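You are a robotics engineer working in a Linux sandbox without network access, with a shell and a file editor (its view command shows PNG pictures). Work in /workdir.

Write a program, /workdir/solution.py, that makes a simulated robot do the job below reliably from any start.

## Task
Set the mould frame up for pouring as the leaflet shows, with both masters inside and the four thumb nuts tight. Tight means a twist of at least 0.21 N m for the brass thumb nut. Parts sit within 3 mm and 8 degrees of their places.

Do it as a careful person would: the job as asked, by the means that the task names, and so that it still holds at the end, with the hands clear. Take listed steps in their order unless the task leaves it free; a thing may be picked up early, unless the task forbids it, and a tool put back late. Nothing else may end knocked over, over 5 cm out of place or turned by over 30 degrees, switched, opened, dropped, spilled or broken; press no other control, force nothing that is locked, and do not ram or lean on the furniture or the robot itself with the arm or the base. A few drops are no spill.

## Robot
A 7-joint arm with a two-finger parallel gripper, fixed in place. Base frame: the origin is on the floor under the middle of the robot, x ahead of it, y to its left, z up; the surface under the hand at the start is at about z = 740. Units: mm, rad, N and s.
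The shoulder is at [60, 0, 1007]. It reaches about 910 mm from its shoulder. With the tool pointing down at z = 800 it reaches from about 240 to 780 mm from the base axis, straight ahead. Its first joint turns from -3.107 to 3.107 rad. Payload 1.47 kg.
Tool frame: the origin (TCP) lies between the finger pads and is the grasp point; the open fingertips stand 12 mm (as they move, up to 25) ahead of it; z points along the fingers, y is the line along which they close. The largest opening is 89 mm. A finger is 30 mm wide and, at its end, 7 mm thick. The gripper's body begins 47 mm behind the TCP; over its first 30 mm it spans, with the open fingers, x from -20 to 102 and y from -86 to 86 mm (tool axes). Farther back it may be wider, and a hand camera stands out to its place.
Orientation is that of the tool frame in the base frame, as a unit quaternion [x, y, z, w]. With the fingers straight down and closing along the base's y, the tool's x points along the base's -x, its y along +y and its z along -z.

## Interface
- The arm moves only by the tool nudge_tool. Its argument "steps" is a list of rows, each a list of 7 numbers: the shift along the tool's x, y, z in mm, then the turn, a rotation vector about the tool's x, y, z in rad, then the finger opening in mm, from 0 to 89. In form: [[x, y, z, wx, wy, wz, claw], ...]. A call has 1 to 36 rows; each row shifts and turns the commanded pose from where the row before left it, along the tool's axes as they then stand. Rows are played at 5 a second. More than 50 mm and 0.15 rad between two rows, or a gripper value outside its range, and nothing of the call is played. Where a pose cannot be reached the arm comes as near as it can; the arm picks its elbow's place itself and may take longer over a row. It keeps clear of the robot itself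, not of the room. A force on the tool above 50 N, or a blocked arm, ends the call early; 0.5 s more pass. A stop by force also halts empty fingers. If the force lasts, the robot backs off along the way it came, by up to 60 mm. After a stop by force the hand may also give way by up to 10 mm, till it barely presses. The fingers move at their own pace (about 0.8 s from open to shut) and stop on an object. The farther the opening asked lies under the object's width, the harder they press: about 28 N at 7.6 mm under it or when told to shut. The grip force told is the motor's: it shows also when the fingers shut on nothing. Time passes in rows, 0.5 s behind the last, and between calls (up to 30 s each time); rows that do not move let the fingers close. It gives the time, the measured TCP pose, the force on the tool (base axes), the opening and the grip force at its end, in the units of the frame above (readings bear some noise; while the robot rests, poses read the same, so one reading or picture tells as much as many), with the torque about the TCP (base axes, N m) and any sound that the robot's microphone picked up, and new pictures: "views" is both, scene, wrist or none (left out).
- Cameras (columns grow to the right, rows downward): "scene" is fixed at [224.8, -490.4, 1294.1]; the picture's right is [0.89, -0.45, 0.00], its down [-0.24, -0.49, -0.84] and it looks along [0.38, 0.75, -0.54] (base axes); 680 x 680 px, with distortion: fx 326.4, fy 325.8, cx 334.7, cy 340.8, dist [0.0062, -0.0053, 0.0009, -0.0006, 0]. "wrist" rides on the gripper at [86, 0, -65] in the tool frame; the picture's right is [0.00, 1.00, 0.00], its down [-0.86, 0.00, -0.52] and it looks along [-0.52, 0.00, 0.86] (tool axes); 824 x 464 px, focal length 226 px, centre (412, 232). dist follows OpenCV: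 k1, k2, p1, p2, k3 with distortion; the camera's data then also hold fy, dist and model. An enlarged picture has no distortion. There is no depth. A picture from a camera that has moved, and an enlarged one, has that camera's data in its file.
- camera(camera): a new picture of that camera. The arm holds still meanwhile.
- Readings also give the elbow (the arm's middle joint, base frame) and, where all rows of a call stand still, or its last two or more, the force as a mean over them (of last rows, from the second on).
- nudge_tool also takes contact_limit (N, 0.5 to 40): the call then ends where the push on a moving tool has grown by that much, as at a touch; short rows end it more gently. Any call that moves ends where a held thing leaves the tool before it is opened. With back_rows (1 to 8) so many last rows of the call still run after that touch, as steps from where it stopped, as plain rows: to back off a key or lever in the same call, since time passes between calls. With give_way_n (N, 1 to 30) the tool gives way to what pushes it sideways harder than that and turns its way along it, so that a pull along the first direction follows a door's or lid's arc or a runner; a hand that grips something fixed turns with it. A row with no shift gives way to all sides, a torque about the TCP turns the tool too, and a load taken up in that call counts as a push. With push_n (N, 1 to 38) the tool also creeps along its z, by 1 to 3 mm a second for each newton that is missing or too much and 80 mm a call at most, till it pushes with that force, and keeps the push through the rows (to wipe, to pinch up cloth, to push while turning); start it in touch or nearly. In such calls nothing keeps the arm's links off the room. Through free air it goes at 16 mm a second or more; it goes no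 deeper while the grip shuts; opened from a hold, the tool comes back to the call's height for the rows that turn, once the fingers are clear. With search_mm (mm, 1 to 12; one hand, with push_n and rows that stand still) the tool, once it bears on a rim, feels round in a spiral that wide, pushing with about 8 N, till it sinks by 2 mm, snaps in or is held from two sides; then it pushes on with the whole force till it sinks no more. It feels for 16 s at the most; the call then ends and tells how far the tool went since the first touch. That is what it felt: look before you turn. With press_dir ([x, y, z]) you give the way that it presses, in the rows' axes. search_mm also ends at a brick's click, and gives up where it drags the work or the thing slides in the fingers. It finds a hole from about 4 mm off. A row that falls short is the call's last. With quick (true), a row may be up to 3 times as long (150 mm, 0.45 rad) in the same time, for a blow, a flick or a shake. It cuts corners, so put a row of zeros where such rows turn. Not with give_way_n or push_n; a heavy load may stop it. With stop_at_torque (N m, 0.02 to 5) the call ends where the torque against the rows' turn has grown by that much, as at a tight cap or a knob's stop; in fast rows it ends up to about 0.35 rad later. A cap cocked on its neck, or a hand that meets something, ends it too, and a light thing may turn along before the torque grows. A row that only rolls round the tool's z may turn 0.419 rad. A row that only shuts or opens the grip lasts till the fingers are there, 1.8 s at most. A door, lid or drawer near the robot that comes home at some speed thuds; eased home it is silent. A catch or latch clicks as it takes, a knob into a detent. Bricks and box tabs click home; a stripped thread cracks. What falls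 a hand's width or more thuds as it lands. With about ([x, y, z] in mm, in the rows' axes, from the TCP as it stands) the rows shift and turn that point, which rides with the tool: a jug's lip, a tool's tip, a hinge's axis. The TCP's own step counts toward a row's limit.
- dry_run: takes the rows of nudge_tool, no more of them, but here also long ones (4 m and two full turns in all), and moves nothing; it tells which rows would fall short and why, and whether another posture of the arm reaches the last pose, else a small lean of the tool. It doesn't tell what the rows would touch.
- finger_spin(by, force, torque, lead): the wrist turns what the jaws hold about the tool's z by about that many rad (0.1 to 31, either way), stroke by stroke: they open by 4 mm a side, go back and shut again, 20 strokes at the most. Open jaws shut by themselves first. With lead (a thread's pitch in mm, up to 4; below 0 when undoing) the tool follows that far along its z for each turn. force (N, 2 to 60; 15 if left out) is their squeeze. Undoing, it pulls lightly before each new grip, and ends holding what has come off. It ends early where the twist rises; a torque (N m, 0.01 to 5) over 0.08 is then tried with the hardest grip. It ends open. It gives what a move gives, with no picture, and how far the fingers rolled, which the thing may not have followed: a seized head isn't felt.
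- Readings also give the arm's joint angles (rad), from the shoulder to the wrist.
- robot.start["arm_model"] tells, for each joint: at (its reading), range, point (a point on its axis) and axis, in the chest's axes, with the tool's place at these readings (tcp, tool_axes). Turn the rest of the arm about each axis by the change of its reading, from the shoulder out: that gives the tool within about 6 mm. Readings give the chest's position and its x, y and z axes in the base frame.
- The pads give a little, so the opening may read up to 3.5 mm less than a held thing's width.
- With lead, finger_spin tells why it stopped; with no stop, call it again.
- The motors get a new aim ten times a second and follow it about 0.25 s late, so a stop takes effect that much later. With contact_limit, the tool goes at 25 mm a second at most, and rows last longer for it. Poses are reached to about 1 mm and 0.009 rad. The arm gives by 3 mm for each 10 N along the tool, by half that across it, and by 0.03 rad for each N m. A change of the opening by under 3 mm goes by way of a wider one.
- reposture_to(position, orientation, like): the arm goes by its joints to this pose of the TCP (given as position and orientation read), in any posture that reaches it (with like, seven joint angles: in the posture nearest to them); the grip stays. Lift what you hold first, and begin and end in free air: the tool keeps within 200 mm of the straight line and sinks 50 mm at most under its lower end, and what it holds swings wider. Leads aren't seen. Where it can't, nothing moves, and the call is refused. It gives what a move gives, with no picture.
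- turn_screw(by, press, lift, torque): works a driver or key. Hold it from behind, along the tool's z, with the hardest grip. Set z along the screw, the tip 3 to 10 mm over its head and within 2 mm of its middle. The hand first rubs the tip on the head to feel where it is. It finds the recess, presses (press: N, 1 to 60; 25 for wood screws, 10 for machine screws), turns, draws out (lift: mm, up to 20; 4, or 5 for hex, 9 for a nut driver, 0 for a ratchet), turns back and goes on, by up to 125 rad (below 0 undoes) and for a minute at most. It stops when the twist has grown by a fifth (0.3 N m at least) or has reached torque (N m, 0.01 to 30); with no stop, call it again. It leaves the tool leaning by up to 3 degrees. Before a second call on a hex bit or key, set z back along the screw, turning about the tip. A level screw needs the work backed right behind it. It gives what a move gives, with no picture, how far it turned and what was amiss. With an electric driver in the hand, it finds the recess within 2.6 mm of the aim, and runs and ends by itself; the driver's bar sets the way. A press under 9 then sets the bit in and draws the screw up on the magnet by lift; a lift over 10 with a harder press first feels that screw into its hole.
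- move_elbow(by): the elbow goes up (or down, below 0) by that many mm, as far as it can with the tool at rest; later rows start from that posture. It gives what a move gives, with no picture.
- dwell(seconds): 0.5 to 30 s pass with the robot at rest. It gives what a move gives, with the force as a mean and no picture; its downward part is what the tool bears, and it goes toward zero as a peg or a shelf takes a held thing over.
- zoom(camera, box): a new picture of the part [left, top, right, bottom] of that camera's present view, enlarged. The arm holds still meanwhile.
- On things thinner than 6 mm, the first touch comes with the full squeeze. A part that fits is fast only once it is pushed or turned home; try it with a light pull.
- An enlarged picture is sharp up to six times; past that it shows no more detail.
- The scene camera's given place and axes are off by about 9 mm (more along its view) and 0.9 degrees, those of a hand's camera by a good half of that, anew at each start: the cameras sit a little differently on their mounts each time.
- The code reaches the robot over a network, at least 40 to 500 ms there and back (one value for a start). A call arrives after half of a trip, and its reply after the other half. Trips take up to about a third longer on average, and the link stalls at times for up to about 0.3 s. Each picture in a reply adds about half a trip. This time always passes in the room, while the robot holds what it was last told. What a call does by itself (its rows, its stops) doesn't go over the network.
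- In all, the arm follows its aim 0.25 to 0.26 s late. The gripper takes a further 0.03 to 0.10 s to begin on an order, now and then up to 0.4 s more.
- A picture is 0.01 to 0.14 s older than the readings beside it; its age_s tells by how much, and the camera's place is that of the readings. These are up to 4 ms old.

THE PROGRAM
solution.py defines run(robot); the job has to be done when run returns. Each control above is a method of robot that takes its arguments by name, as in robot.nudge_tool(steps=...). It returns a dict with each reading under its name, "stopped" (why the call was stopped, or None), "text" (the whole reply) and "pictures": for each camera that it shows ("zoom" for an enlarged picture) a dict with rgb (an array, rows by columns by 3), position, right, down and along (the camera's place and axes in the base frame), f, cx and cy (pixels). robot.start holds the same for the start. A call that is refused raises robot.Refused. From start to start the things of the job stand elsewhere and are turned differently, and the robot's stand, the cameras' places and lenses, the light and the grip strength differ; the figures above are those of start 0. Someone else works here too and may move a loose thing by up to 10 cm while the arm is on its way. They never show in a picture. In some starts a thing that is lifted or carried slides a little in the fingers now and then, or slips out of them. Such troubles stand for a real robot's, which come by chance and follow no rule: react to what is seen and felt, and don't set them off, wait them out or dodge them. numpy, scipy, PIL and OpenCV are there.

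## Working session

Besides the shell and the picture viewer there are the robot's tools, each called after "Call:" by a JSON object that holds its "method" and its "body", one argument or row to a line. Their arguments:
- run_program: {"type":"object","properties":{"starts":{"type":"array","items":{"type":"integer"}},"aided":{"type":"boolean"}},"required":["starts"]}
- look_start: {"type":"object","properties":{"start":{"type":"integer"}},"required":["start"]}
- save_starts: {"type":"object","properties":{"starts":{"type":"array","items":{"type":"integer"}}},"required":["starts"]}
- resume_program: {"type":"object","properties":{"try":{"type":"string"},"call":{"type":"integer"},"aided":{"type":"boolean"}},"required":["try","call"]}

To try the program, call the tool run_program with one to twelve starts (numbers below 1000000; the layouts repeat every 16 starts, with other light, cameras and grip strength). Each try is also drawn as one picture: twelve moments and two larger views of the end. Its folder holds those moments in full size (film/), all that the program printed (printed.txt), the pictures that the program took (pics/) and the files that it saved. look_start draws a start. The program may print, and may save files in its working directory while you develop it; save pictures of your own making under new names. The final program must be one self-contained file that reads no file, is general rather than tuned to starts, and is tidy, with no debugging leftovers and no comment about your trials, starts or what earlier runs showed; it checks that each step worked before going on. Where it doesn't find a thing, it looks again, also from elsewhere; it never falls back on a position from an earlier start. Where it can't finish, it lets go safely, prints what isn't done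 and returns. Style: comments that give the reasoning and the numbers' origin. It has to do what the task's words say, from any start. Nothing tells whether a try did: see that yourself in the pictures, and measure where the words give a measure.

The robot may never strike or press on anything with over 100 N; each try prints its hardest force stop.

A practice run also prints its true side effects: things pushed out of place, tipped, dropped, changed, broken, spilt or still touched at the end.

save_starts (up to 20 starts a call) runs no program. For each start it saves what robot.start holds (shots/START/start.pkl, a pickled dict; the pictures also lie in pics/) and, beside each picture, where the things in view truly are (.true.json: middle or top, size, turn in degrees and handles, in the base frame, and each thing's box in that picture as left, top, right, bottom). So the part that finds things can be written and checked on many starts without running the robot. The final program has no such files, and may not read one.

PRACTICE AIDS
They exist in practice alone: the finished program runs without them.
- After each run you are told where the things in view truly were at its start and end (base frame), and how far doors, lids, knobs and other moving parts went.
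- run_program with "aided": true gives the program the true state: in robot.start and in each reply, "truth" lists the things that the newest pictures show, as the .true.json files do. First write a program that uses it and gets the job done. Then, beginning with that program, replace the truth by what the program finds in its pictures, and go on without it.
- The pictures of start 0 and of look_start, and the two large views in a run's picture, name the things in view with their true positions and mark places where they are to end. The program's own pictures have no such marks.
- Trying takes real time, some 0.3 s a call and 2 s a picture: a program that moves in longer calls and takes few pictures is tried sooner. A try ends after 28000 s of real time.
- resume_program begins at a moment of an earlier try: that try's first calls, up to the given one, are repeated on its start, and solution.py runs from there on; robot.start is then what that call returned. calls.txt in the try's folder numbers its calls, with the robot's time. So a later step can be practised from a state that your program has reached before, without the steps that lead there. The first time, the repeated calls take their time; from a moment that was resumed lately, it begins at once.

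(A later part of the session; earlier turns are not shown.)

```bash
cd /workdir; wc -l dev/src/*.py; cat dev/build.sh
```

```text
   151 dev/src/a_head.py
   271 dev/src/b_parts.py
   202 dev/src/c_arm.py
    98 dev/src/d_view.py
   174 dev/src/e_fit.py
   311 dev/src/f_find.py
   245 dev/src/g_plan.py
   408 dev/src/h_bench.py
   447 dev/src/i_work.py
  2307 total
#!/bin/bash
# usage: build.sh [final | extra files...]
cd /workdir
cat dev/src/*.py > dev/sol.py
if [ "$1" = final ]; then cp dev/sol.py solution.py; else cat dev/sol.py "$@" dev/rec.py > solution.py; fi
echo 'DBG = print' >> dev/sol.py
python3 -m py_compile solution.py && wc -l solution.py
```

```bash
cd /workdir; cat dev/src/i_work.py
```

```text
# ---------------------------------------------------------------------------------------------------------------------
# Picking up and fitting
# ---------------------------------------------------------------------------------------------------------------------

PITCH = 1.0  # the rods are M6
THREAD = 6.0  # how high over the plate a nut rests on the start of the thread
TIGHT = 0.3  # N m; the task asks for 0.21, and the wrist's reading has 0.02 of noise


class Seat:
    """A part's place in the mould frame. depth is how far the part sinks from its first possible touch till home."""

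    def __init__(self, kind, spot, height, depth, yaw=0.0):
        self.kind, self.pose, self.depth = kind, upright((*spot, height), yaw), depth
        self.part = None  # what has been put there
        self.tool = None  # the tool's pose, in the mould frame, that brings it home
        self.felt_home = False
        self.rolled = 0.0  # how far a nut has been spun
        self.done = False


def leaflet_steps():
    """The seats in the order of the leaflet's steps 2 to 9; the nuts go crosswise, to draw the plate down evenly."""
    return [*[Seat(KEY, hole, SEAT, 8) for hole in KEY_HOLES],
            Seat(ACORN, (24, 0), SEAT, 8), Seat(TOADSTOOL, (-22, 0), SEAT, 8),
            *[Seat(POST, rod, SEAT, ROD_TOP - SEAT) for rod in RODS],
            *[Seat(SHORT_WALL, (x, 0), SEAT, 60, np.pi / 2) for x in (-65, 65)],
            *[Seat(LONG_WALL, (0, y), SEAT, 60) for y in (-50, 50)],
            Seat(PLATE, (0, 0), PLATE_SEAT, ROD_TOP - PLATE_SEAT),
            *[Seat(NUT, RODS[i], PLATE_TOP, ROD_TOP - PLATE_TOP) for i in (0, 3, 1, 2)],
            Seat(FUNNEL, (0, 0), PLATE_TOP - 19, 19)]


def squared(hold, kind):
    """A part's pose in the tool frame once the flat pads have centred it and pressed it square."""
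    by_its_ends = abs(hold.R[1, 2]) > 0.7
    axis = unit(hold.R[:, 2] * (Y if by_its_ends else 1 - Y))
    pose = hold.turned(np.cross(hold.R[:, 2], axis), hold(kind.solid.middle if by_its_ends else Z * kind.waist))
    if kind.period and not by_its_ends:
        pose = pose @ Pose(R=turn(Z * wrap(heading(pose.R[1]), np.pi / 2)))
    return pose.shifted(-Y * pose(kind.solid.middle))


class Fitter:
    """Does the job, seat by seat."""

    def __init__(self, robot):
        self.arm = Arm(robot)
        self.bench = Bench(self.arm)
        self.seats = leaflet_steps()

    def approach(self, part):
        """Brings the open hand just above the part for a last look; returns the grip on it as it is seen there."""
        arm, bench, kind = self.arm, self.bench, part.kind
        for examined in range(6):
            if kind in WALLS and part.stray:  # it may have to be stood in the rack, where the camera can't see then
                bench.check_rack()
            grip, was = bench.grip_for(part), part.middle
            if grip:
                part.pose = bench.last = grip.pose
                bench.come_over(grip.tool, grip.opening)
                height = min(Hand(grip.opening).raised(grip.tool, part.top + 8).p[2], arm.tool.p[2])
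                careful = {"step": 5, "contact_limit": 4} if part.stray else {"step": 25}
                arm.move(withdrawn(grip.tool, height - grip.tool.p[2]), **careful)
                fit = bench.refit(part, (2, 2, 0, 0, 0, 0.04 * bool(kind.period or part.pose.lean > 0.5)))
                DBG(kind.name, part.middle.round(), 'seen', (fit.pose.p - part.pose.p).round(1), round(fit.quality, 2), round(fit.seen, 2), 'w', grip.width, grip.opening, 'tilt', round(180 - (grip.pose.inv() @ grip.tool).lean / DEG), round(180 - grip.tool.lean / DEG), 'gap', bench.obstacles(part).gaps(Hand(grip.opening), grip.tool)[1:].min().round(1))
                if fit.quality > kind.sure:
                    return grip._replace(pose=fit.pose, tool=fit.pose @ grip.pose.inv() @ grip.tool)
                if examined and (fit.quality > 0.1 or fit.seen < 0.3):  # four views have only just agreed on it
                    return grip
            else:
                self.make_room(part)
            found = (bench.examine(kind, part.middle, part)
                     or norm(part.middle - was) > 30 and bench.examine(kind, was, part))
            if not found:
                bench.loose.remove(part)
                raise Trouble(f"the {kind.name} is not where it was")
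            part.pose, part.stray = found[0].pose, True
        raise Trouble(f"the hand can't get at the {kind.name}")

    def make_room(self, part):
        """Slides a part that the fingers can't get round into the open; failing that, sets its neighbour aside."""
        arm, bench = self.arm, self.bench
        edge = min(bench.inland(part.middle), 0) - 5
        way, on_top = bench.obstacles(part).shove_for(part, lambda spot: bench.inland(spot) > edge)
        if way:
            bench.come_over(way[0], SHUT)
            if not arm.move(way[0].shifted(6 * on_top * Z), 5, contact_limit=4):
                if on_top:
                    arm.move(way[0].shifted(-2 * Z), 1.2, contact_limit=2)
                    slowly = way[:1] * 5 + way_between(way[0], way[-1], 2)
                    arm.press([tool.shifted(arm.tool.p - way[0].p) for tool in slowly], 3)
                else:
                    arm.play(way, contact_limit=3)
                DBG('   DRAGS', part.kind.name, on_top, (way[-1].p - way[0].p).round(), round(wrap(way[-1].yaw - way[0].yaw) / DEG), (arm.tool.p - way[0].p).round(1), round(180 - way[0].lean / DEG), bool(arm.reply['stopped']))
                reached = min(way, key=lambda tool: norm((tool.p - arm.tool.p)[:2]))
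                part.pose = bench.last = reached @ way[0].inv() @ part.pose
            return
        gaps = {other: other.distances(part.skin).min() for other in bench.loose
                if other.kind in SMALL_PARTS and other is not part}
        neighbour = next((other for other in sorted(gaps, key=gaps.get) if gaps[other] < 45 and bench.grip_for(other)),
                         None)
        if not neighbour:
            raise Trouble(f"the hand can't get at the {part.kind.name}")
        DBG('   MAKES ROOM', neighbour.kind.name)
        self.pick(neighbour)
        self.set_down(clear_of=part)

    def pick(self, part):
        """Takes the part and lifts it a little."""
        arm, bench, kind = self.arm, self.bench, part.kind
        grip = self.approach(part)
        bench.loose.remove(part)  # from here on it is either in the hand or has to be looked for anew
        bench.failed_grips.append(grip.tool)  # till it has worked
        if arm.move(grip.tool, 5, contact_limit=4) and norm(arm.tool.p - grip.tool.p) > 2.5:
            raise Trouble(f"the hand touched something on its way down to the {kind.name}")
        arm.settle(grip.tool, 0.6, 0.7, 0.01, 2)
        arm.grip(grip.width - 9)
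        DBG('   width', arm.width, arm.force.round(1), (arm.tool.p - grip.tool.p).round(1), arm.reply['grasp_force'], arm.angles.round(1))
        if abs(arm.width - grip.width) > 3:
            arm.grip(grip.opening)
            raise Trouble(f"the fingers did not close on the {kind.name}")
        part.pose, part.width = squared(arm.tool.inv() @ grip.pose, kind), grip.width
        bench.load = part
        # No part weighs over 3.5 N; a first stop may only mean that the fingertips had been pressing on the table.
        if all(arm.move(grip.tool.shifted(20 * Z), 5, contact_limit=6) and bench.holds() for _ in range(2)):
            arm.move(grip.tool, 3, contact_limit=8)
            self.let_go()
            raise Trouble(f"the {kind.name} is caught on something")
        bench.check_hold()
        bench.failed_grips.pop()

    def check_load(self):
        """Looks how the part sits in the fingers: as it was taken, or slid down."""
        load, arm = self.bench.load, self.arm
        held = Thing(load.kind, arm.tool @ load.pose)
        view = self.bench.eye.look(np.r_[held.surroundings, held.surroundings - 8 * Z])
        self.bench.check_hold()
        guess, axes = view.hand @ load.pose, turn(Z * (heading(view.hand.R[:, 1]) - np.pi / 2))
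        pivot, roll = view.hand(Z * 17), 0.003 * bool(load.kind.period)
        firm = Fit(load.kind, [view], guess, (0.5, 0.3, 0.2, load.kind.wobble, 0.005, roll), axes, pivot)
        slid = Fit(load.kind, [view], guess.shifted(-3 * Z), (0.7, 0.3, 4, load.kind.wobble, 0.02, roll), axes, pivot)
        # One picture tells the height only to about 1.4 mm, so a slide has to fit clearly better.
        fit = slid if slid.quality - firm.quality > (0.06 if abs(slid.pose.p[2] - guess.p[2]) > 1.4 else 0.15) else firm
        DBG('   hold', *[(axes.T @ (f.pose.p - guess.p)).round(2) for f in (firm, slid)], (turn_vector(slid.pose.R @ guess.R.T) @ axes * 1e3).round()[1], round(firm.quality, 2), round(slid.quality, 2), 'SLID' * (fit is slid))
        load.pose = view.hand.inv() @ fit.pose

    def let_go(self):
        """Opens the fingers just enough to clear the part, as there is little room in the mould."""
        part, self.bench.load = self.bench.load, None
        part.pose = self.bench.last = self.arm.tool @ part.pose
        self.arm.grip(part.width + 6)
        return part

    def set_down(self, clear_of=None):
        """Sets the part in the fingers down on a free spot, as nearly upright as its grip allows; returns it."""
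        arm, bench, load = self.arm, self.bench, self.bench.load
        pose, stand = bench.rest_for_load(clear_of)
        bench.travel(Hand(arm.width, load).raised(pose @ load.pose.inv()))
        self.check_load()
        goal = Hand(arm.width).raised(pose @ load.pose.inv(), TABLE)
        depth = RACK.height - RACK_FLOOR if stand and stand.kind is RACK else 0
        self.touch_down(goal, depth)
        if depth:
            self.find_hole(goal, depth)
            self.push_home(goal)
        DBG('   set down', round(pose.lean / DEG), arm.tool(load.middle).round(1), (arm.tool.p - goal.p).round(1), round(180 - goal.lean / DEG), bool(arm.reply['stopped']), arm.angles.round(1))
        bench.check_hold()
        pose = pose.shifted(self.short_of(goal) * (1, 1, 0))
        self.let_go()
        bench.loose.append(Thing(load.kind, pose, stray=True))
        return bench.loose[-1]

    def fetch(self, kind):
        """Gets a part of this kind into a straight grip; only the funnel has room to go in from a slanting one."""
        bench = self.bench
        if bench.load and bench.load.kind is not kind:
            self.set_down()
        if not bench.load:
            parts = [thing for thing in bench.loose if thing.kind is kind]
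            if not parts:
                raise Trouble(f"no {kind.name} is to be seen")
            # One that has dropped may be in the way; of the rest, the near ones make room for the far.
            urgent = [part for part in parts if part.stray and (bench.base.covers(part.middle) or bench.grip_for(part))]
            self.pick(min(urgent or parts, key=lambda part: (part.stray, norm(part.middle - SHOULDER))))
        for _ in range(6):
            slant, aside = np.pi - bench.load.pose.lean, abs(bench.load.middle[0])
            if slant < 1.1 if kind is FUNNEL else slant < 0.1 and aside < 15:
                return
            self.pick(self.set_down())
        raise Trouble(f"the {kind.name} can't be stood upright")

    def place(self, seat):
        """Brings the part in the fingers into its seat; a nut is left on the start of its thread."""
        arm, bench, load, kind = self.arm, self.bench, self.bench.load, seat.kind
        tools = [bench.base.pose @ seat.pose @ upright(Z * 3, yaw) @ load.pose.inv() for yaw in kind.turns()]
        if kind is NUT:  # the strokes that spin it need the wrist far from its stops
            tools = [tool for tool in tools if 0.5 < roll_and_swing(tool)[0] < 1.4]
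        tool, _ = bench.obstacles().best_of([(tool, 0) for tool in tools], Hand(kind.width + 6))
        if tool is None:
            raise Trouble(f"the hand has no room to fit the {kind.name}")
        spot = bench.base.pose.inv() @ tool.shifted(-Z * 3) @ load.pose
        bench.travel(Hand(arm.width, load).raised(tool))
        view = bench.check_base()
        self.check_load()
        goal = bench.base.pose @ spot @ load.pose.inv()
        if kind is NUT:  # the mould is followed by its plate by now, which has 1 mm of play on the rods
            fit = Fit(ROD_TIP, [view], bench.base.pose @ spot, (0.8, 0.8, 0, 0, 0, 0))
            DBG('   rod', (fit.pose.p - bench.base.pose(spot.p)).round(2), round(fit.quality, 2), round(fit.seen, 2))
            goal = goal.shifted((fit.pose.p - bench.base.pose(spot.p)) * (fit.quality > 0.6))
        self.touch_down(goal, seat.depth)
        if kind is NUT:
            self.start_nut(goal)
            seat.felt_home, seat.rolled, bench.load = False, 0.0, None
        else:  # one that slipped out just now may well have dropped into place
            self.find_hole(goal, seat.depth)
            seat.felt_home = self.push_home(goal)
            self.let_go()
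        seat.part, seat.tool, load.pose = load, bench.base.pose.inv() @ goal, bench.base.pose @ spot
        bench.fitted.append(load)

    def foot(self, goal):
        """The point, in the tool frame, on which the part in the fingers stands when the tool is at this goal."""
        load, up = self.bench.load, goal.R[2]
        return load.middle + up * ((load.skin - load.middle) @ up).min()

    def short_of(self, goal):
        """Where the foot of the part in the fingers is, from where the goal puts it."""
        return self.arm.tool(self.foot(goal)) - goal(self.foot(goal))

    def sidestep(self, goal, k):
        """Slides the part, under a light push, to the k-th point of a spiral that covers the ground evenly.

        The base is loose and slides at 3 to 5 N, so the robot's own search, which pushes with 8 N, would drag it.
        """
        tool = self.arm.tool
        shift = (level(2.4 * k) * 0.33 * np.sqrt(k) - self.short_of(goal)) * (1, 1, 0)
        self.arm.press([tool.shifted(shift * s) for s in (0.35, 0.7, 1)], 2.5)

    def ease(self):
        """Pushes lightly and gives way sideways, so that a chamfer can lead the part in."""
        self.arm.press([self.arm.tool] * 8, 4, give_way_n=1)

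    def touch_down(self, goal, rim):
        """Lowers the part till it lands on the rim of its place, rim mm over the goal, or has just passed that."""
        arm = self.arm
        arm.move(goal.shifted(Z * (rim + 15)), 20)
        if self.bench.holds() and not arm.move(goal.shifted(Z * (rim + 3)), 3, contact_limit=4):
            arm.settle(goal.shifted(Z * (rim + 3)), 0.5, 1, 0.007, 3, point=self.foot(goal))
            arm.move(arm.tool.shifted(-7 * Z), 1.2, contact_limit=3)
        DBG('   first', self.short_of(goal).round(1))

    def find_hole(self, goal, rim):
        """Feels round on the rim till the part sinks in; 30 steps reach 1.8 mm out, twice what the aim is ever off."""
        for k in range(30):
            if self.short_of(goal)[2] < rim - 1.7 or not self.bench.holds():
                DBG('   touch', k, self.short_of(goal).round(1))
                return
            self.sidestep(goal, k)
        DBG('   touch', self.short_of(goal).round(1))
        raise Trouble(f"the {self.bench.load.kind.name} finds no way into its place")

    def push_home(self, goal):
        """Pushes the part down, working it loose where it catches; tells if it got all the way.

        One that has slid in the fingers is home sooner, so a no still has to be checked.
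        """
        arm = self.arm
        for k in range(9):
            if not self.bench.holds():
                break
            if k > 1 and k % 2:
                self.sidestep(goal, k - 3)
            elif k > 1:
                self.ease()
            height = self.short_of(goal)[2]
            arm.move(arm.tool.shifted(-Z * (height - 0.2)), 4 if height > 12 else 1.5, contact_limit=8)
            DBG('   down', self.short_of(goal).round(1), arm.force.round(), bool(arm.reply['stopped']))
            if self.short_of(goal)[2] < 1 + 0.1 * k:
                return self.bench.holds()
        return False

    def start_nut(self, goal):
        """Works the nut over the rod's chamfered tip; from there it slides down to the start of the thread."""
        for k in range(0, 40, 3):
            self.bench.check_hold()
            self.ease()
            DBG('   eased', self.short_of(goal).round(1), self.arm.force.round(1))
            if self.short_of(goal)[2] < THREAD + 3.5:  # on the chamfer it stands 4.4 mm and more above the thread
                self.ease()
                DBG('   eased', self.short_of(goal).round(1), self.arm.force.round(1), round((np.pi - self.arm.tool.lean) * 1e3))
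                self.bench.check_hold()
                if self.short_of(goal)[2] < THREAD - 2.5:  # it has gone down beside the rod
                    break
                return
            self.sidestep(goal, k)
        raise Trouble("the thumb nut has not gone on its rod")

    def adopt_nut(self, seat):
        """Takes a nut that has dropped right onto the start of its thread as placed; it may not come off again."""
        bench, place = self.bench, self.bench.base.pose @ seat.pose
        for nut in [thing for thing in bench.loose if thing.kind is NUT and thing.pose.lean < 0.2]:
            if (abs(nut.pose.p - place(Z * THREAD)) < 3.5).all():
                tool = Pose(place(Z * (NUT.tips + tip_reach(NUT.width))), tool_axes(bearing(place.p) + 0.9))
                seat.part, seat.tool, nut.pose = nut, bench.base.pose.inv() @ tool, place
                seat.felt_home, seat.rolled = False, 0.0
                bench.loose.remove(nut)
                bench.fitted.append(nut)

    def tighten(self, seat):
        """Spins the nut down its thread till the twist is reached. That takes three calls; more mean that it slips."""
        arm, bench = self.arm, self.bench
        if norm(arm.tool.p - bench.base.pose(seat.tool.p)) > 15:
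            bench.travel(Hand(NUT.width + 12).raised(bench.base.pose @ seat.tool), NUT.width + 12)
            bench.check_base()
            arm.move((bench.base.pose @ seat.tool).shifted(Z * self.thread_left(seat)), 4, contact_limit=4)
        for torque in (TIGHT,) * 4 + (TIGHT - 0.05,) * 2:
            why = arm.call("finger_spin", by=31, lead=PITCH, torque=torque)
            arm.claw = arm.width
            seat.rolled += arm.reply["fingers rolled"]
            DBG('   spun', round(seat.rolled, 1), arm.reply['strokes'], (arm.tool.p - bench.base.pose(seat.tool.p)).round(1), np.round(arm.reply['joint angles'], 1), why)
            if why and "torque asked" in why:
                seat.felt_home = self.thread_left(seat) < 1
                return
            height = bench.base.pose(seat.tool.p)[2] + self.thread_left(seat)
            arm.move(Pose(np.r_[arm.tool.p[:2], height], tool_axes(arm.tool.yaw)))
            arm.unwind(-1, -0.7)
            arm.lift_elbow()
        raise Trouble("the thumb nut does not come tight")

    @staticmethod
    def thread_left(seat):
        return max(0, THREAD - PITCH * seat.rolled / (2 * np.pi))

    def feel_top(self, part):
        """Presses lightly on a fitted part with the fingertips; tells how much higher it stands than it should."""
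        arm, kind, hand = self.arm, part.kind, Hand(part.kind.straddle)
        top = part.pose(Z * (kind.height + tip_reach(kind.straddle)))
        tool, _ = self.bench.obstacles(part).best_of(
            [(Pose(top, tool_axes(part.pose.yaw + kind.across + yaw)), 0) for yaw in kind.turns()], hand)
        if tool is None:
            raise Trouble(f"the hand has no room to feel the {kind.name}")
        self.bench.travel(hand.raised(tool, CRUISE + 20), kind.straddle)
        if not arm.move(tool.shifted(Z * 6), 4, contact_limit=4):
            arm.move(tool.shifted(-Z * 5), 1.2, contact_limit=4)
        DBG('   felt top', (arm.tool.p - top).round(1), arm.force.round(1), bool(arm.reply['stopped']))
        return arm.tool.p[2] - top[2]

    def check_seated(self, seat):
        """Looks, and in doubt feels, whether the part is all the way down; if not, it is taken out again."""
        bench, part, kind = self.bench, seat.part, seat.kind
        view = bench.check_base(bench.look_down_on(bench.base.pose(Z * 50), 190, 85))
        cant = 0.02 * (kind is PLATE)
        fit = bench.refit(part, (0.6, 0.6, 3 if seat.felt_home else 6, cant, cant, 0.02 * bool(kind.period)), view)
        seen, high = fit.quality > kind.good, (fit.pose(kind.solid.corners) - part.pose(kind.solid.corners))[:, 2].max()
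        DBG('   sits', (fit.pose.p - part.pose.p).round(2), round(high, 1), round(fit.quality, 2), round(fit.seen, 2))
        # The picture tells the height of the plate's corners to 0.5 mm, but that of a small part only to 2 mm.
        if kind is PLATE:
            home = seen and high < 1.3
        elif seen and seat.felt_home and high < 3.5:
            home = True
        else:
            high = self.feel_top(part) if seen or seat.felt_home else -np.inf
            home = abs(high) < 2
        if home:
            return
        if kind is not NUT:  # a nut that is tight too high up can't be pulled off
            seat.part = None
            bench.fitted.remove(part)
            if seen and high > 0:
                part.pose = upright(fit.pose.p, fit.pose.yaw) if kind is PLATE else part.pose.shifted(Z * high)
                part.stray = True
                bench.loose.append(part)
                self.pick(part)
        raise Trouble(f"the {kind.name} does not sit in its place")

    def check_contents(self):
        """Looks whether a falling part has knocked a key or a master out of its hole, and if so puts that back."""
        bench = self.bench
        view = bench.check_base(bench.look_down_on(bench.base.pose(Z * 50), 190, 85))
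        for seat in [seat for seat in self.seats if seat.kind in (KEY, ACORN, TOADSTOOL)]:
            fit = bench.refit(seat.part, (0.6, 0.6, 0, 0, 0, 0), view)
            DBG('   contents', seat.kind.name, (fit.pose.p - seat.part.pose.p).round(1), round(fit.quality, 2), round(fit.seen, 2))
            if fit.seen > 0.5 and fit.quality < seat.kind.good:
                bench.fitted.remove(seat.part)
                bench.last, seat.part, seat.done = seat.part.pose, None, False
                self.fill(seat)

    def recover(self, afresh):
        """After a trouble: a part that is still held gets another try, unless afresh; else all is looked for anew."""
        if afresh and self.bench.holds():
            self.set_down()
        if not self.bench.holds():
            if self.bench.load:
                self.let_go()
            self.bench.survey()
            DUMP(self)

    def fill(self, seat, attempts=7):
        for attempt in range(attempts):
            try:
                if attempt or not self.bench.loose:
                    self.recover(afresh=attempt % 3 == 0)
                if seat.kind is NUT and not seat.part:
                    self.adopt_nut(seat)
                if not seat.part:
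                    self.fetch(seat.kind)
                    self.place(seat)
                if seat.kind is NUT and not seat.felt_home:
                    self.tighten(seat)
                self.check_seated(seat)
                seat.done = True
                DUMP(self)
                return
            except Trouble:
                DBG('TROUBLE', _sys.exc_info()[1], '|', (self.arm.reply['stopped'] or '')[:40], self.arm.width)
                if attempt == attempts - 1:
                    raise

    def work(self):
        if not any(self.bench.study_base(self.bench.find_base()) for _ in range(3)):
            raise Trouble("the camera could not be calibrated on the mould frame")
        for seat in self.seats:
            if seat.kind is PLATE:
                self.check_contents()
            self.fill(seat)

    def stand_clear(self):
        """Puts down what is still held, and lifts the hand well away from the mould."""
        bench = self.bench
        if bench.holds():
            self.set_down()
        if bench.leaflet:
            bench.load = None
            bench.rise()
            bench.park()


def run(robot):
    fitter = Fitter(robot)
    for phase in (fitter.work, fitter.stand_clear):
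        try:
            phase()
        except Trouble as trouble:
            print(f"Stopped: {trouble}.")
    left = [seat.kind.name for seat in fitter.seats if not seat.done]
    print("Not fitted: " + ", ".join(left) + "." if left else "The mould frame is set up for pouring.")
```

```bash
cd /workdir; cat dev/src/g_plan.py
```

```text
# ---------------------------------------------------------------------------------------------------------------------
# Planning grips and ways that keep clear of everything
# ---------------------------------------------------------------------------------------------------------------------

CRUISE = TABLE + ROD_TOP + 24  # nothing but the leaflet is higher than a nut on the tip of a rod
LAST_DROPS = np.array([6.5, 12, 6.5])  # by stance: how high over the table a part may be let go, if the pads are lower
# Points of a pad that may take a part: how far off its middle line, how far from its tip, and a cost.
PAD_POINTS = [(0, 12, 0), (0, 4.5, 0.2), (-10, 4.5, 0.3), (10, 4.5, 0.3), (-12, 3.5, 0.6), (12, 3.5, 0.6),
              (0, 2, 1), (-13.5, 1.5, 1.5), (13.5, 1.5, 1.5)]

Grip = collections.namedtuple("Grip", "pose tool width opening")  # the poses are the part's and the tool's


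class Hand:
    """The room that the hand takes up at some opening, with the thing it holds if any."""

    def __init__(self, opening, load=None):
        boxes = gripper_boxes(opening)
        if load:
            boxes.append((Pose(load.middle, load.pose.R), load.kind.solid.size / 2))
        self.axes = np.float32([frame.R for frame, _ in boxes]).transpose(2, 0, 1).copy()
        self.middles = np.float32([frame.p @ frame.R for frame, _ in boxes]).T[..., None].copy()
        self.halves = np.float32([half for _, half in boxes]).T[..., None].copy()
        self.corners = np.concatenate([frame(box(*half)) for frame, half in boxes])

    def distances(self, points):
        beyond = abs(self.axes @ np.float32(points.T) - self.middles) - self.halves  # by axis, box and point
        return np.sqrt((np.maximum(beyond, 0) ** 2).sum(0).min(0))

    def raised(self, tool, height=CRUISE):
        """The tool lifted till all of the hand is above this height."""
        return tool.shifted(Z * max(0, height - tool(self.corners)[:, 2].min()))


class Obstacles:
    """The things to keep clear of, as points on their surfaces."""

    def __init__(self, things, leaflet):
        self.things, self.leaflet = things, leaflet
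        self.points = [np.asfortranarray(thing.skin) for thing in things]
        self.middles = np.array([thing.middle for thing in things])
        self.radii = np.array([norm(thing.kind.solid.size) / 2 for thing in things])

    def gaps(self, hand, tool, most=25.0):
        """How near the hand or the forearm comes to the table, to the room's wall and to each thing close by."""
        corners, back = tool(hand.corners), tool.inv()
        gaps = [corners[:, 2].min() - TABLE, ROOM_WALL - self.leaflet.inv()(corners)[:, 0].max()]
        low, high = corners.min(0) - most, corners.max(0) + most
        for i in np.nonzero(hand.distances(back(self.middles)) < self.radii + most)[0]:
            points = self.points[i][((self.points[i] > low) & (self.points[i] < high)).all(1)]
            gaps.append(hand.distances(back(points)).min(initial=most))
        if wrist_point(tool)[2] < TABLE + 250:  # a slanting hand brings the forearm, 110 mm thick, down among things
            wrist = wrist_point(tool, 2)
            points, along = np.concatenate(self.points) - wrist, unit(SHOULDER - wrist)
            gaps.append(norm(points - np.clip(points @ along, 0, 250)[:, None] * along).min() - 55)
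        return np.minimum(gaps, most)

    def way_out(self, hand, tool):
        """The stops from this pose up above everything: along the pads, aside from under the leaflet's board, up.

        Also gives how near that way comes to the board.
        """
        top, low, side = hand.raised(tool), withdrawn(tool, 35), np.sign(self.leaflet.inv()(tool.p)[1])
        low, stand, ways = min(low, top, key=lambda pose: pose.p[2]), Obstacles([Thing(LEAFLET, self.leaflet)], self.leaflet), []
        for aside in (0, 10, 20, 30):
            out = low.shifted(self.leaflet.R @ (-aside, side * aside, 0))
            stops = [low, out, hand.raised(out)]
            gap = min([stand.gaps(hand, pose)[2:].min(initial=25) for pose in way_through(stops, 15)
                       if self.leaflet.inv()(pose(hand.corners))[:, 0].max() > 0], default=25)
            ways.append((stops if norm((out.p - tool.p)[:2]) > 1.5 else [top], gap))
            if gap > 6:
                break
        return max(ways, key=lambda way: way[1])

    def best_of(self, choices, hand, margin=0.8, surcharge=lambda tool: 0):
        """Of (tool pose, cost) pairs, the pose that the hand can best come down to, or None; and its whole cost.

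        surcharge gives a further cost that is too slow to work out for all of them.
        """
        best, least = None, np.inf
        for tool, cost in sorted(choices, key=lambda choice: choice[1]):
            if cost < least and in_reach(tool):
                gaps, roll, back = self.gaps(hand, tool), roll_used(tool), bent_back(tool)
                cost += 0.01 * roll + max(0, roll - 2.5) + max(0, norm(wrist_point(tool) - SHOULDER) - 638) / 12
                cost += 0.3 * back + (1 / np.maximum(gaps[1:], 0.1) - 1 / 25).sum()
                if (cost < least and gaps.min() > margin
                        and all(self.gaps(hand, withdrawn(tool, up)).min() > margin for up in (10, 22, 35))):
                    stops, gap = self.way_out(hand, tool)
                    if gap > 1.5 and all(in_reach(stop) and bent_back(stop) == back for stop in stops):
                        cost += 2 / gap - 2 / 25 + norm((stops[-1].p - tool.p)[:2]) / 50 + surcharge(tool)
                        best, least = min((best, least), (tool, cost), key=lambda choice: choice[1])
        return best, least

    def grip_for(self, part, surcharge):
        """The best grip on the part, or None; the fingers open less widely for it where there is little room.

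        surcharge gives a further cost for the tool's pose and the part's.
        """
        def on_closing(tool):
            return surcharge(tool, pose) if self.gaps(Hand(width), tool)[2:].all() else np.inf  # it would nip another

        best, least = None, np.inf
        for slanting, pose in itertools.product((False, True), part.alike_poses()):
            for width, choices in grips_on(part.kind, pose, slanting).items() if least > slanting else ():
                for spare, extra in ((14, 0), (7, 1), (4, 2.5)):
                    tool, cost = self.best_of([(tool, cost + extra) for tool, cost in choices if cost + extra < least],
                                              Hand(width + spare), 0.8, on_closing)
                    if cost < least:
                        best, least = Grip(pose, tool, width, width + spare), cost
        return best

    def shifts_for(self, part, on_table):
        """Ways to slide the part: how far into the open each takes it, the spot that leads, and the part's motion.

        A wall that is led by one end swings about the other. A round part soon rolls out from under a finger.
        """
        kind, skin = part.kind, part.skin
        points = np.concatenate(self.points)
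        others = cKDTree(points[points[:, 2] > skin[:, 2].min() + 3, :2])
        deepest = min(gap_under(skin, self.things), 0) - 1.5
        for x, way in itertools.product({0, kind.corner, -kind.corner}, np.arange(24) * 15 * DEG):
            spot, moves, shifts = part.middle + x * part.pose.R[:, 0], [Pose()], []
            swing = np.sign(x) * np.cross(part.pose.R[:, 0], level(way))[2] / (kind.radius + abs(x))
            for length in range(5, 150 if kind.period else 26, 5):
                moves = moves + [Pose().turned(Z * np.arctan(swing * length), spot).shifted(length * level(way))]
                there = moves[-1](skin[::3])
                if gap_under(there, self.things) < deepest or not on_table(moves[-1](part.middle)):
                    break
                room = np.minimum(others.query(there[:, :2])[0] / 16, 1)
                shifts.append((room.min() + 2 * room.mean() - length / 500 - abs(x) / 500, spot, moves))
            yield from sorted(shifts, key=lambda shift: shift[0])[-1:]

    def shove_for(self, part, on_table):
        """The way for shut fingertips that slide the part into the open, or None; and whether they are on top of it.

        Pushing from behind is the surer way, as a part follows a finger on top of it only by friction.
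        """
        hand, shifts = Hand(SHUT), sorted(self.shifts_for(part, on_table), key=lambda shift: -shift[0])
        drags = [(merit - 0.22, True, spot, moves) for merit, spot, moves in shifts]
        pushes = [(merit, False, spot, moves) for merit, spot, moves in shifts
                  if part.kind.period and len(moves) > 3 and norm(spot - part.middle) < 1]
        for _, on_top, spot, moves in sorted(drags[:16] + pushes[:8], key=lambda shove: -shove[0]):
            ahead = unit(moves[1](spot) - spot)
            moves = moves if on_top else [Pose(5 * k * ahead) for k in range(len(moves) + 2)]

            def blocked(start):
                clear = all(in_reach(move @ start) and self.gaps(hand, move @ start).min() > 1 for move in moves[::-3])
                return 0 if clear else np.inf

            tool, _ = self.best_of(tips_on_top(part, spot) if on_top else tips_behind(part, ahead), hand, 1, blocked)
            if tool:
                return [move @ tool for move in moves], on_top
        return None, False

    def route(self, hand, start, goal):
        """A way between two raised poses: straight, or else higher or nearer to the robot, round the leaflet.

        It is to keep 12 mm clear; from an end that has less room than that, it has to lead steadily into the open.
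        """
        ends, ways = [(end.p, self.gaps(hand, end).min()) for end in (start, goal)], []
        for back, up in ((0, 0), (0, 50), (70, 30), (140, 30), (70, 120), (160, 120), (70, 200)):
            detour = [end.shifted(Z * up - self.leaflet.R[:, 0] * back) for end in (start, goal) if up]
            stops = [start, *filter(in_reach, detour), goal]
            share = min(self.gaps(hand, pose).min() / min(12, *[0.8 * gap + norm(pose.p - p) / 15 + 0.1 for p, gap in ends])
                        for pose in way_through(stops, 15))
            ways.append((share, way_through(stops)))
            if share > 1:
                break
        share, way = max(ways, key=lambda pair: pair[0])
        if share < 0.3:
            raise Trouble("there is no clear way for the hand")
        return way


def shut_tips(first_yaw=0.0):
    """Tool poses with the shut fingertips at the origin, and a cost for each."""
    return [(Pose(R=tool_axes(first_yaw + yaw, tilt)) @ Pose(-Z * tip_reach(SHUT)), 2 * tilt)
            for yaw, tilt in itertools.product(np.arange(24) * 15 * DEG, (0, 0.3, 0.6))]


def tips_on_top(part, spot):
    hand, skin = Hand(SHUT), part.skin
    for (tips, cost), aside in itertools.product(shut_tips(), (0, -10, 10, -15, 15)):
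        tool = tips.shifted(spot + 90 * Z + aside * tips.R[:, 0])
        for _ in range(5):  # down onto the part
            tool = tool.shifted(-Z * hand.distances(tool.inv()(skin)).min())
        yield tool, cost + abs(aside) / 20


def tips_behind(part, ahead):
    hand, skin = Hand(SHUT), part.skin
    for aside in np.array([0, -0.25, 0.25, -0.5, 0.5]) * min(part.kind.radius, 44):
        line = skin[abs((skin - part.middle) @ np.cross(Z, ahead) - aside) < 5]
        for (tips, cost), depth in itertools.product(shut_tips(heading(ahead)), (15, 5) if len(line) else ()):
            tool = hand.raised(tips.shifted(line[np.argmin(line @ ahead)] - 20 * ahead - depth * Z), TABLE + 1.5)
            if hand.distances(tool.inv()(skin[::3])).min() > 1:
                yield tool, cost + abs(tips.R[:, 0] @ ahead) + abs(aside) / 15 + 5 / depth


def straight_grips(kind):
    """The tool's pose in the part's frame, the width between the pads and a cost, for grips from straight above."""
    frame = upright(Z * (kind.tips + tip_reach(kind.width)), kind.across)
    return [(frame @ Pose(X * x, tool_axes(0)), kind.width, 0.05 * abs(x)) for x in (0, -6, 6)]


@functools.cache
def slanting_grips(kind):
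    """The same for grips that reach farther, or pick up what has fallen over: by its sides, or else by its ends.

    They take the part with the middle of the pads or, where that would bring them too low, with a corner of them.
    Each further regrip that one makes necessary adds to its cost.
    """
    tilts = np.unique(np.outer((-DEG, DEG), (0, 12, 20, 28, 36, 45, 54, 62, 68, 80, 90, 105, 112, 118, 126, 144, 180)))
    handles = [(upright((x, 0, kind.waist), kind.across), kind.width, tilts) for x in {0, kind.corner, -kind.corner}]
    handles += [(Pose((kind.corner, 0, kind.height / 2), np.column_stack([side * Y, side * Z, X])), kind.height,
                 tilts if kind.period else [0]) for side in (1, -1)]
    grips = []
    for handle, width, tilts in handles:
        hand = Hand(width + 4)
        for tilt, (x, depth, cost) in itertools.product(tilts, PAD_POINTS):
            grip = handle @ Pose(R=tool_axes(0, tilt)) @ Pose((x, 0, depth - tip_reach(width)))
            if hand.distances(grip.inv()(kind.skin[::2])).min() > 0:
                ups = np.array([stance[np.argmin(stance @ grip.R[:, 2])] for stance in kind.stances])
                slants = np.arccos(np.clip(-ups @ grip.R[:, 2], -1, 1))
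                room = (grip(hand.corners) @ ups.T).min(0) - (kind.solid.corners @ ups.T).min(0)
                for regrips in np.nonzero((room > 1 - LAST_DROPS[:len(ups)]) & (slants < 69 * DEG))[0][:1]:
                    cost += 1 + 2 * slants[regrips] + 4 * regrips + (width != kind.width) + 0.5 * bool(handle.p[0])
                    grips.append((grip, width, cost))
    return grips


def grips_on(kind, pose, slanting):
    """For each width between the pads, the tool poses that hold a part with this pose, and their costs."""
    frames = [pose @ upright((0, 0, 0), yaw) for yaw in kind.turns((3 if slanting else 10) * DEG)]
    hands = {width: Hand(width + 4) for width in (kind.width, kind.height)}
    choices = {width: [] for width in hands}
    for grip, width, cost in slanting_grips(kind) if slanting else straight_grips(kind):
        for tool in (frame @ grip for frame in frames if frame.R[2] @ grip.R[:, 2] < -0.35):
            least = max(0, TABLE + 1 - tool(hands[width].corners)[:, 2].min())
            awkward = abs(tool.R[2, 1]) + max(0, -tool.R[2, 0])  # pads that lean, or the camera under the hand
            choices[width] += [(tool.shifted(Z * lift), cost + 0.4 * lift + awkward)
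                               for lift in (least, least + 2.5) if lift < (min(3.6, kind.girth / 3) if slanting else 5.5)]
    return choices
```

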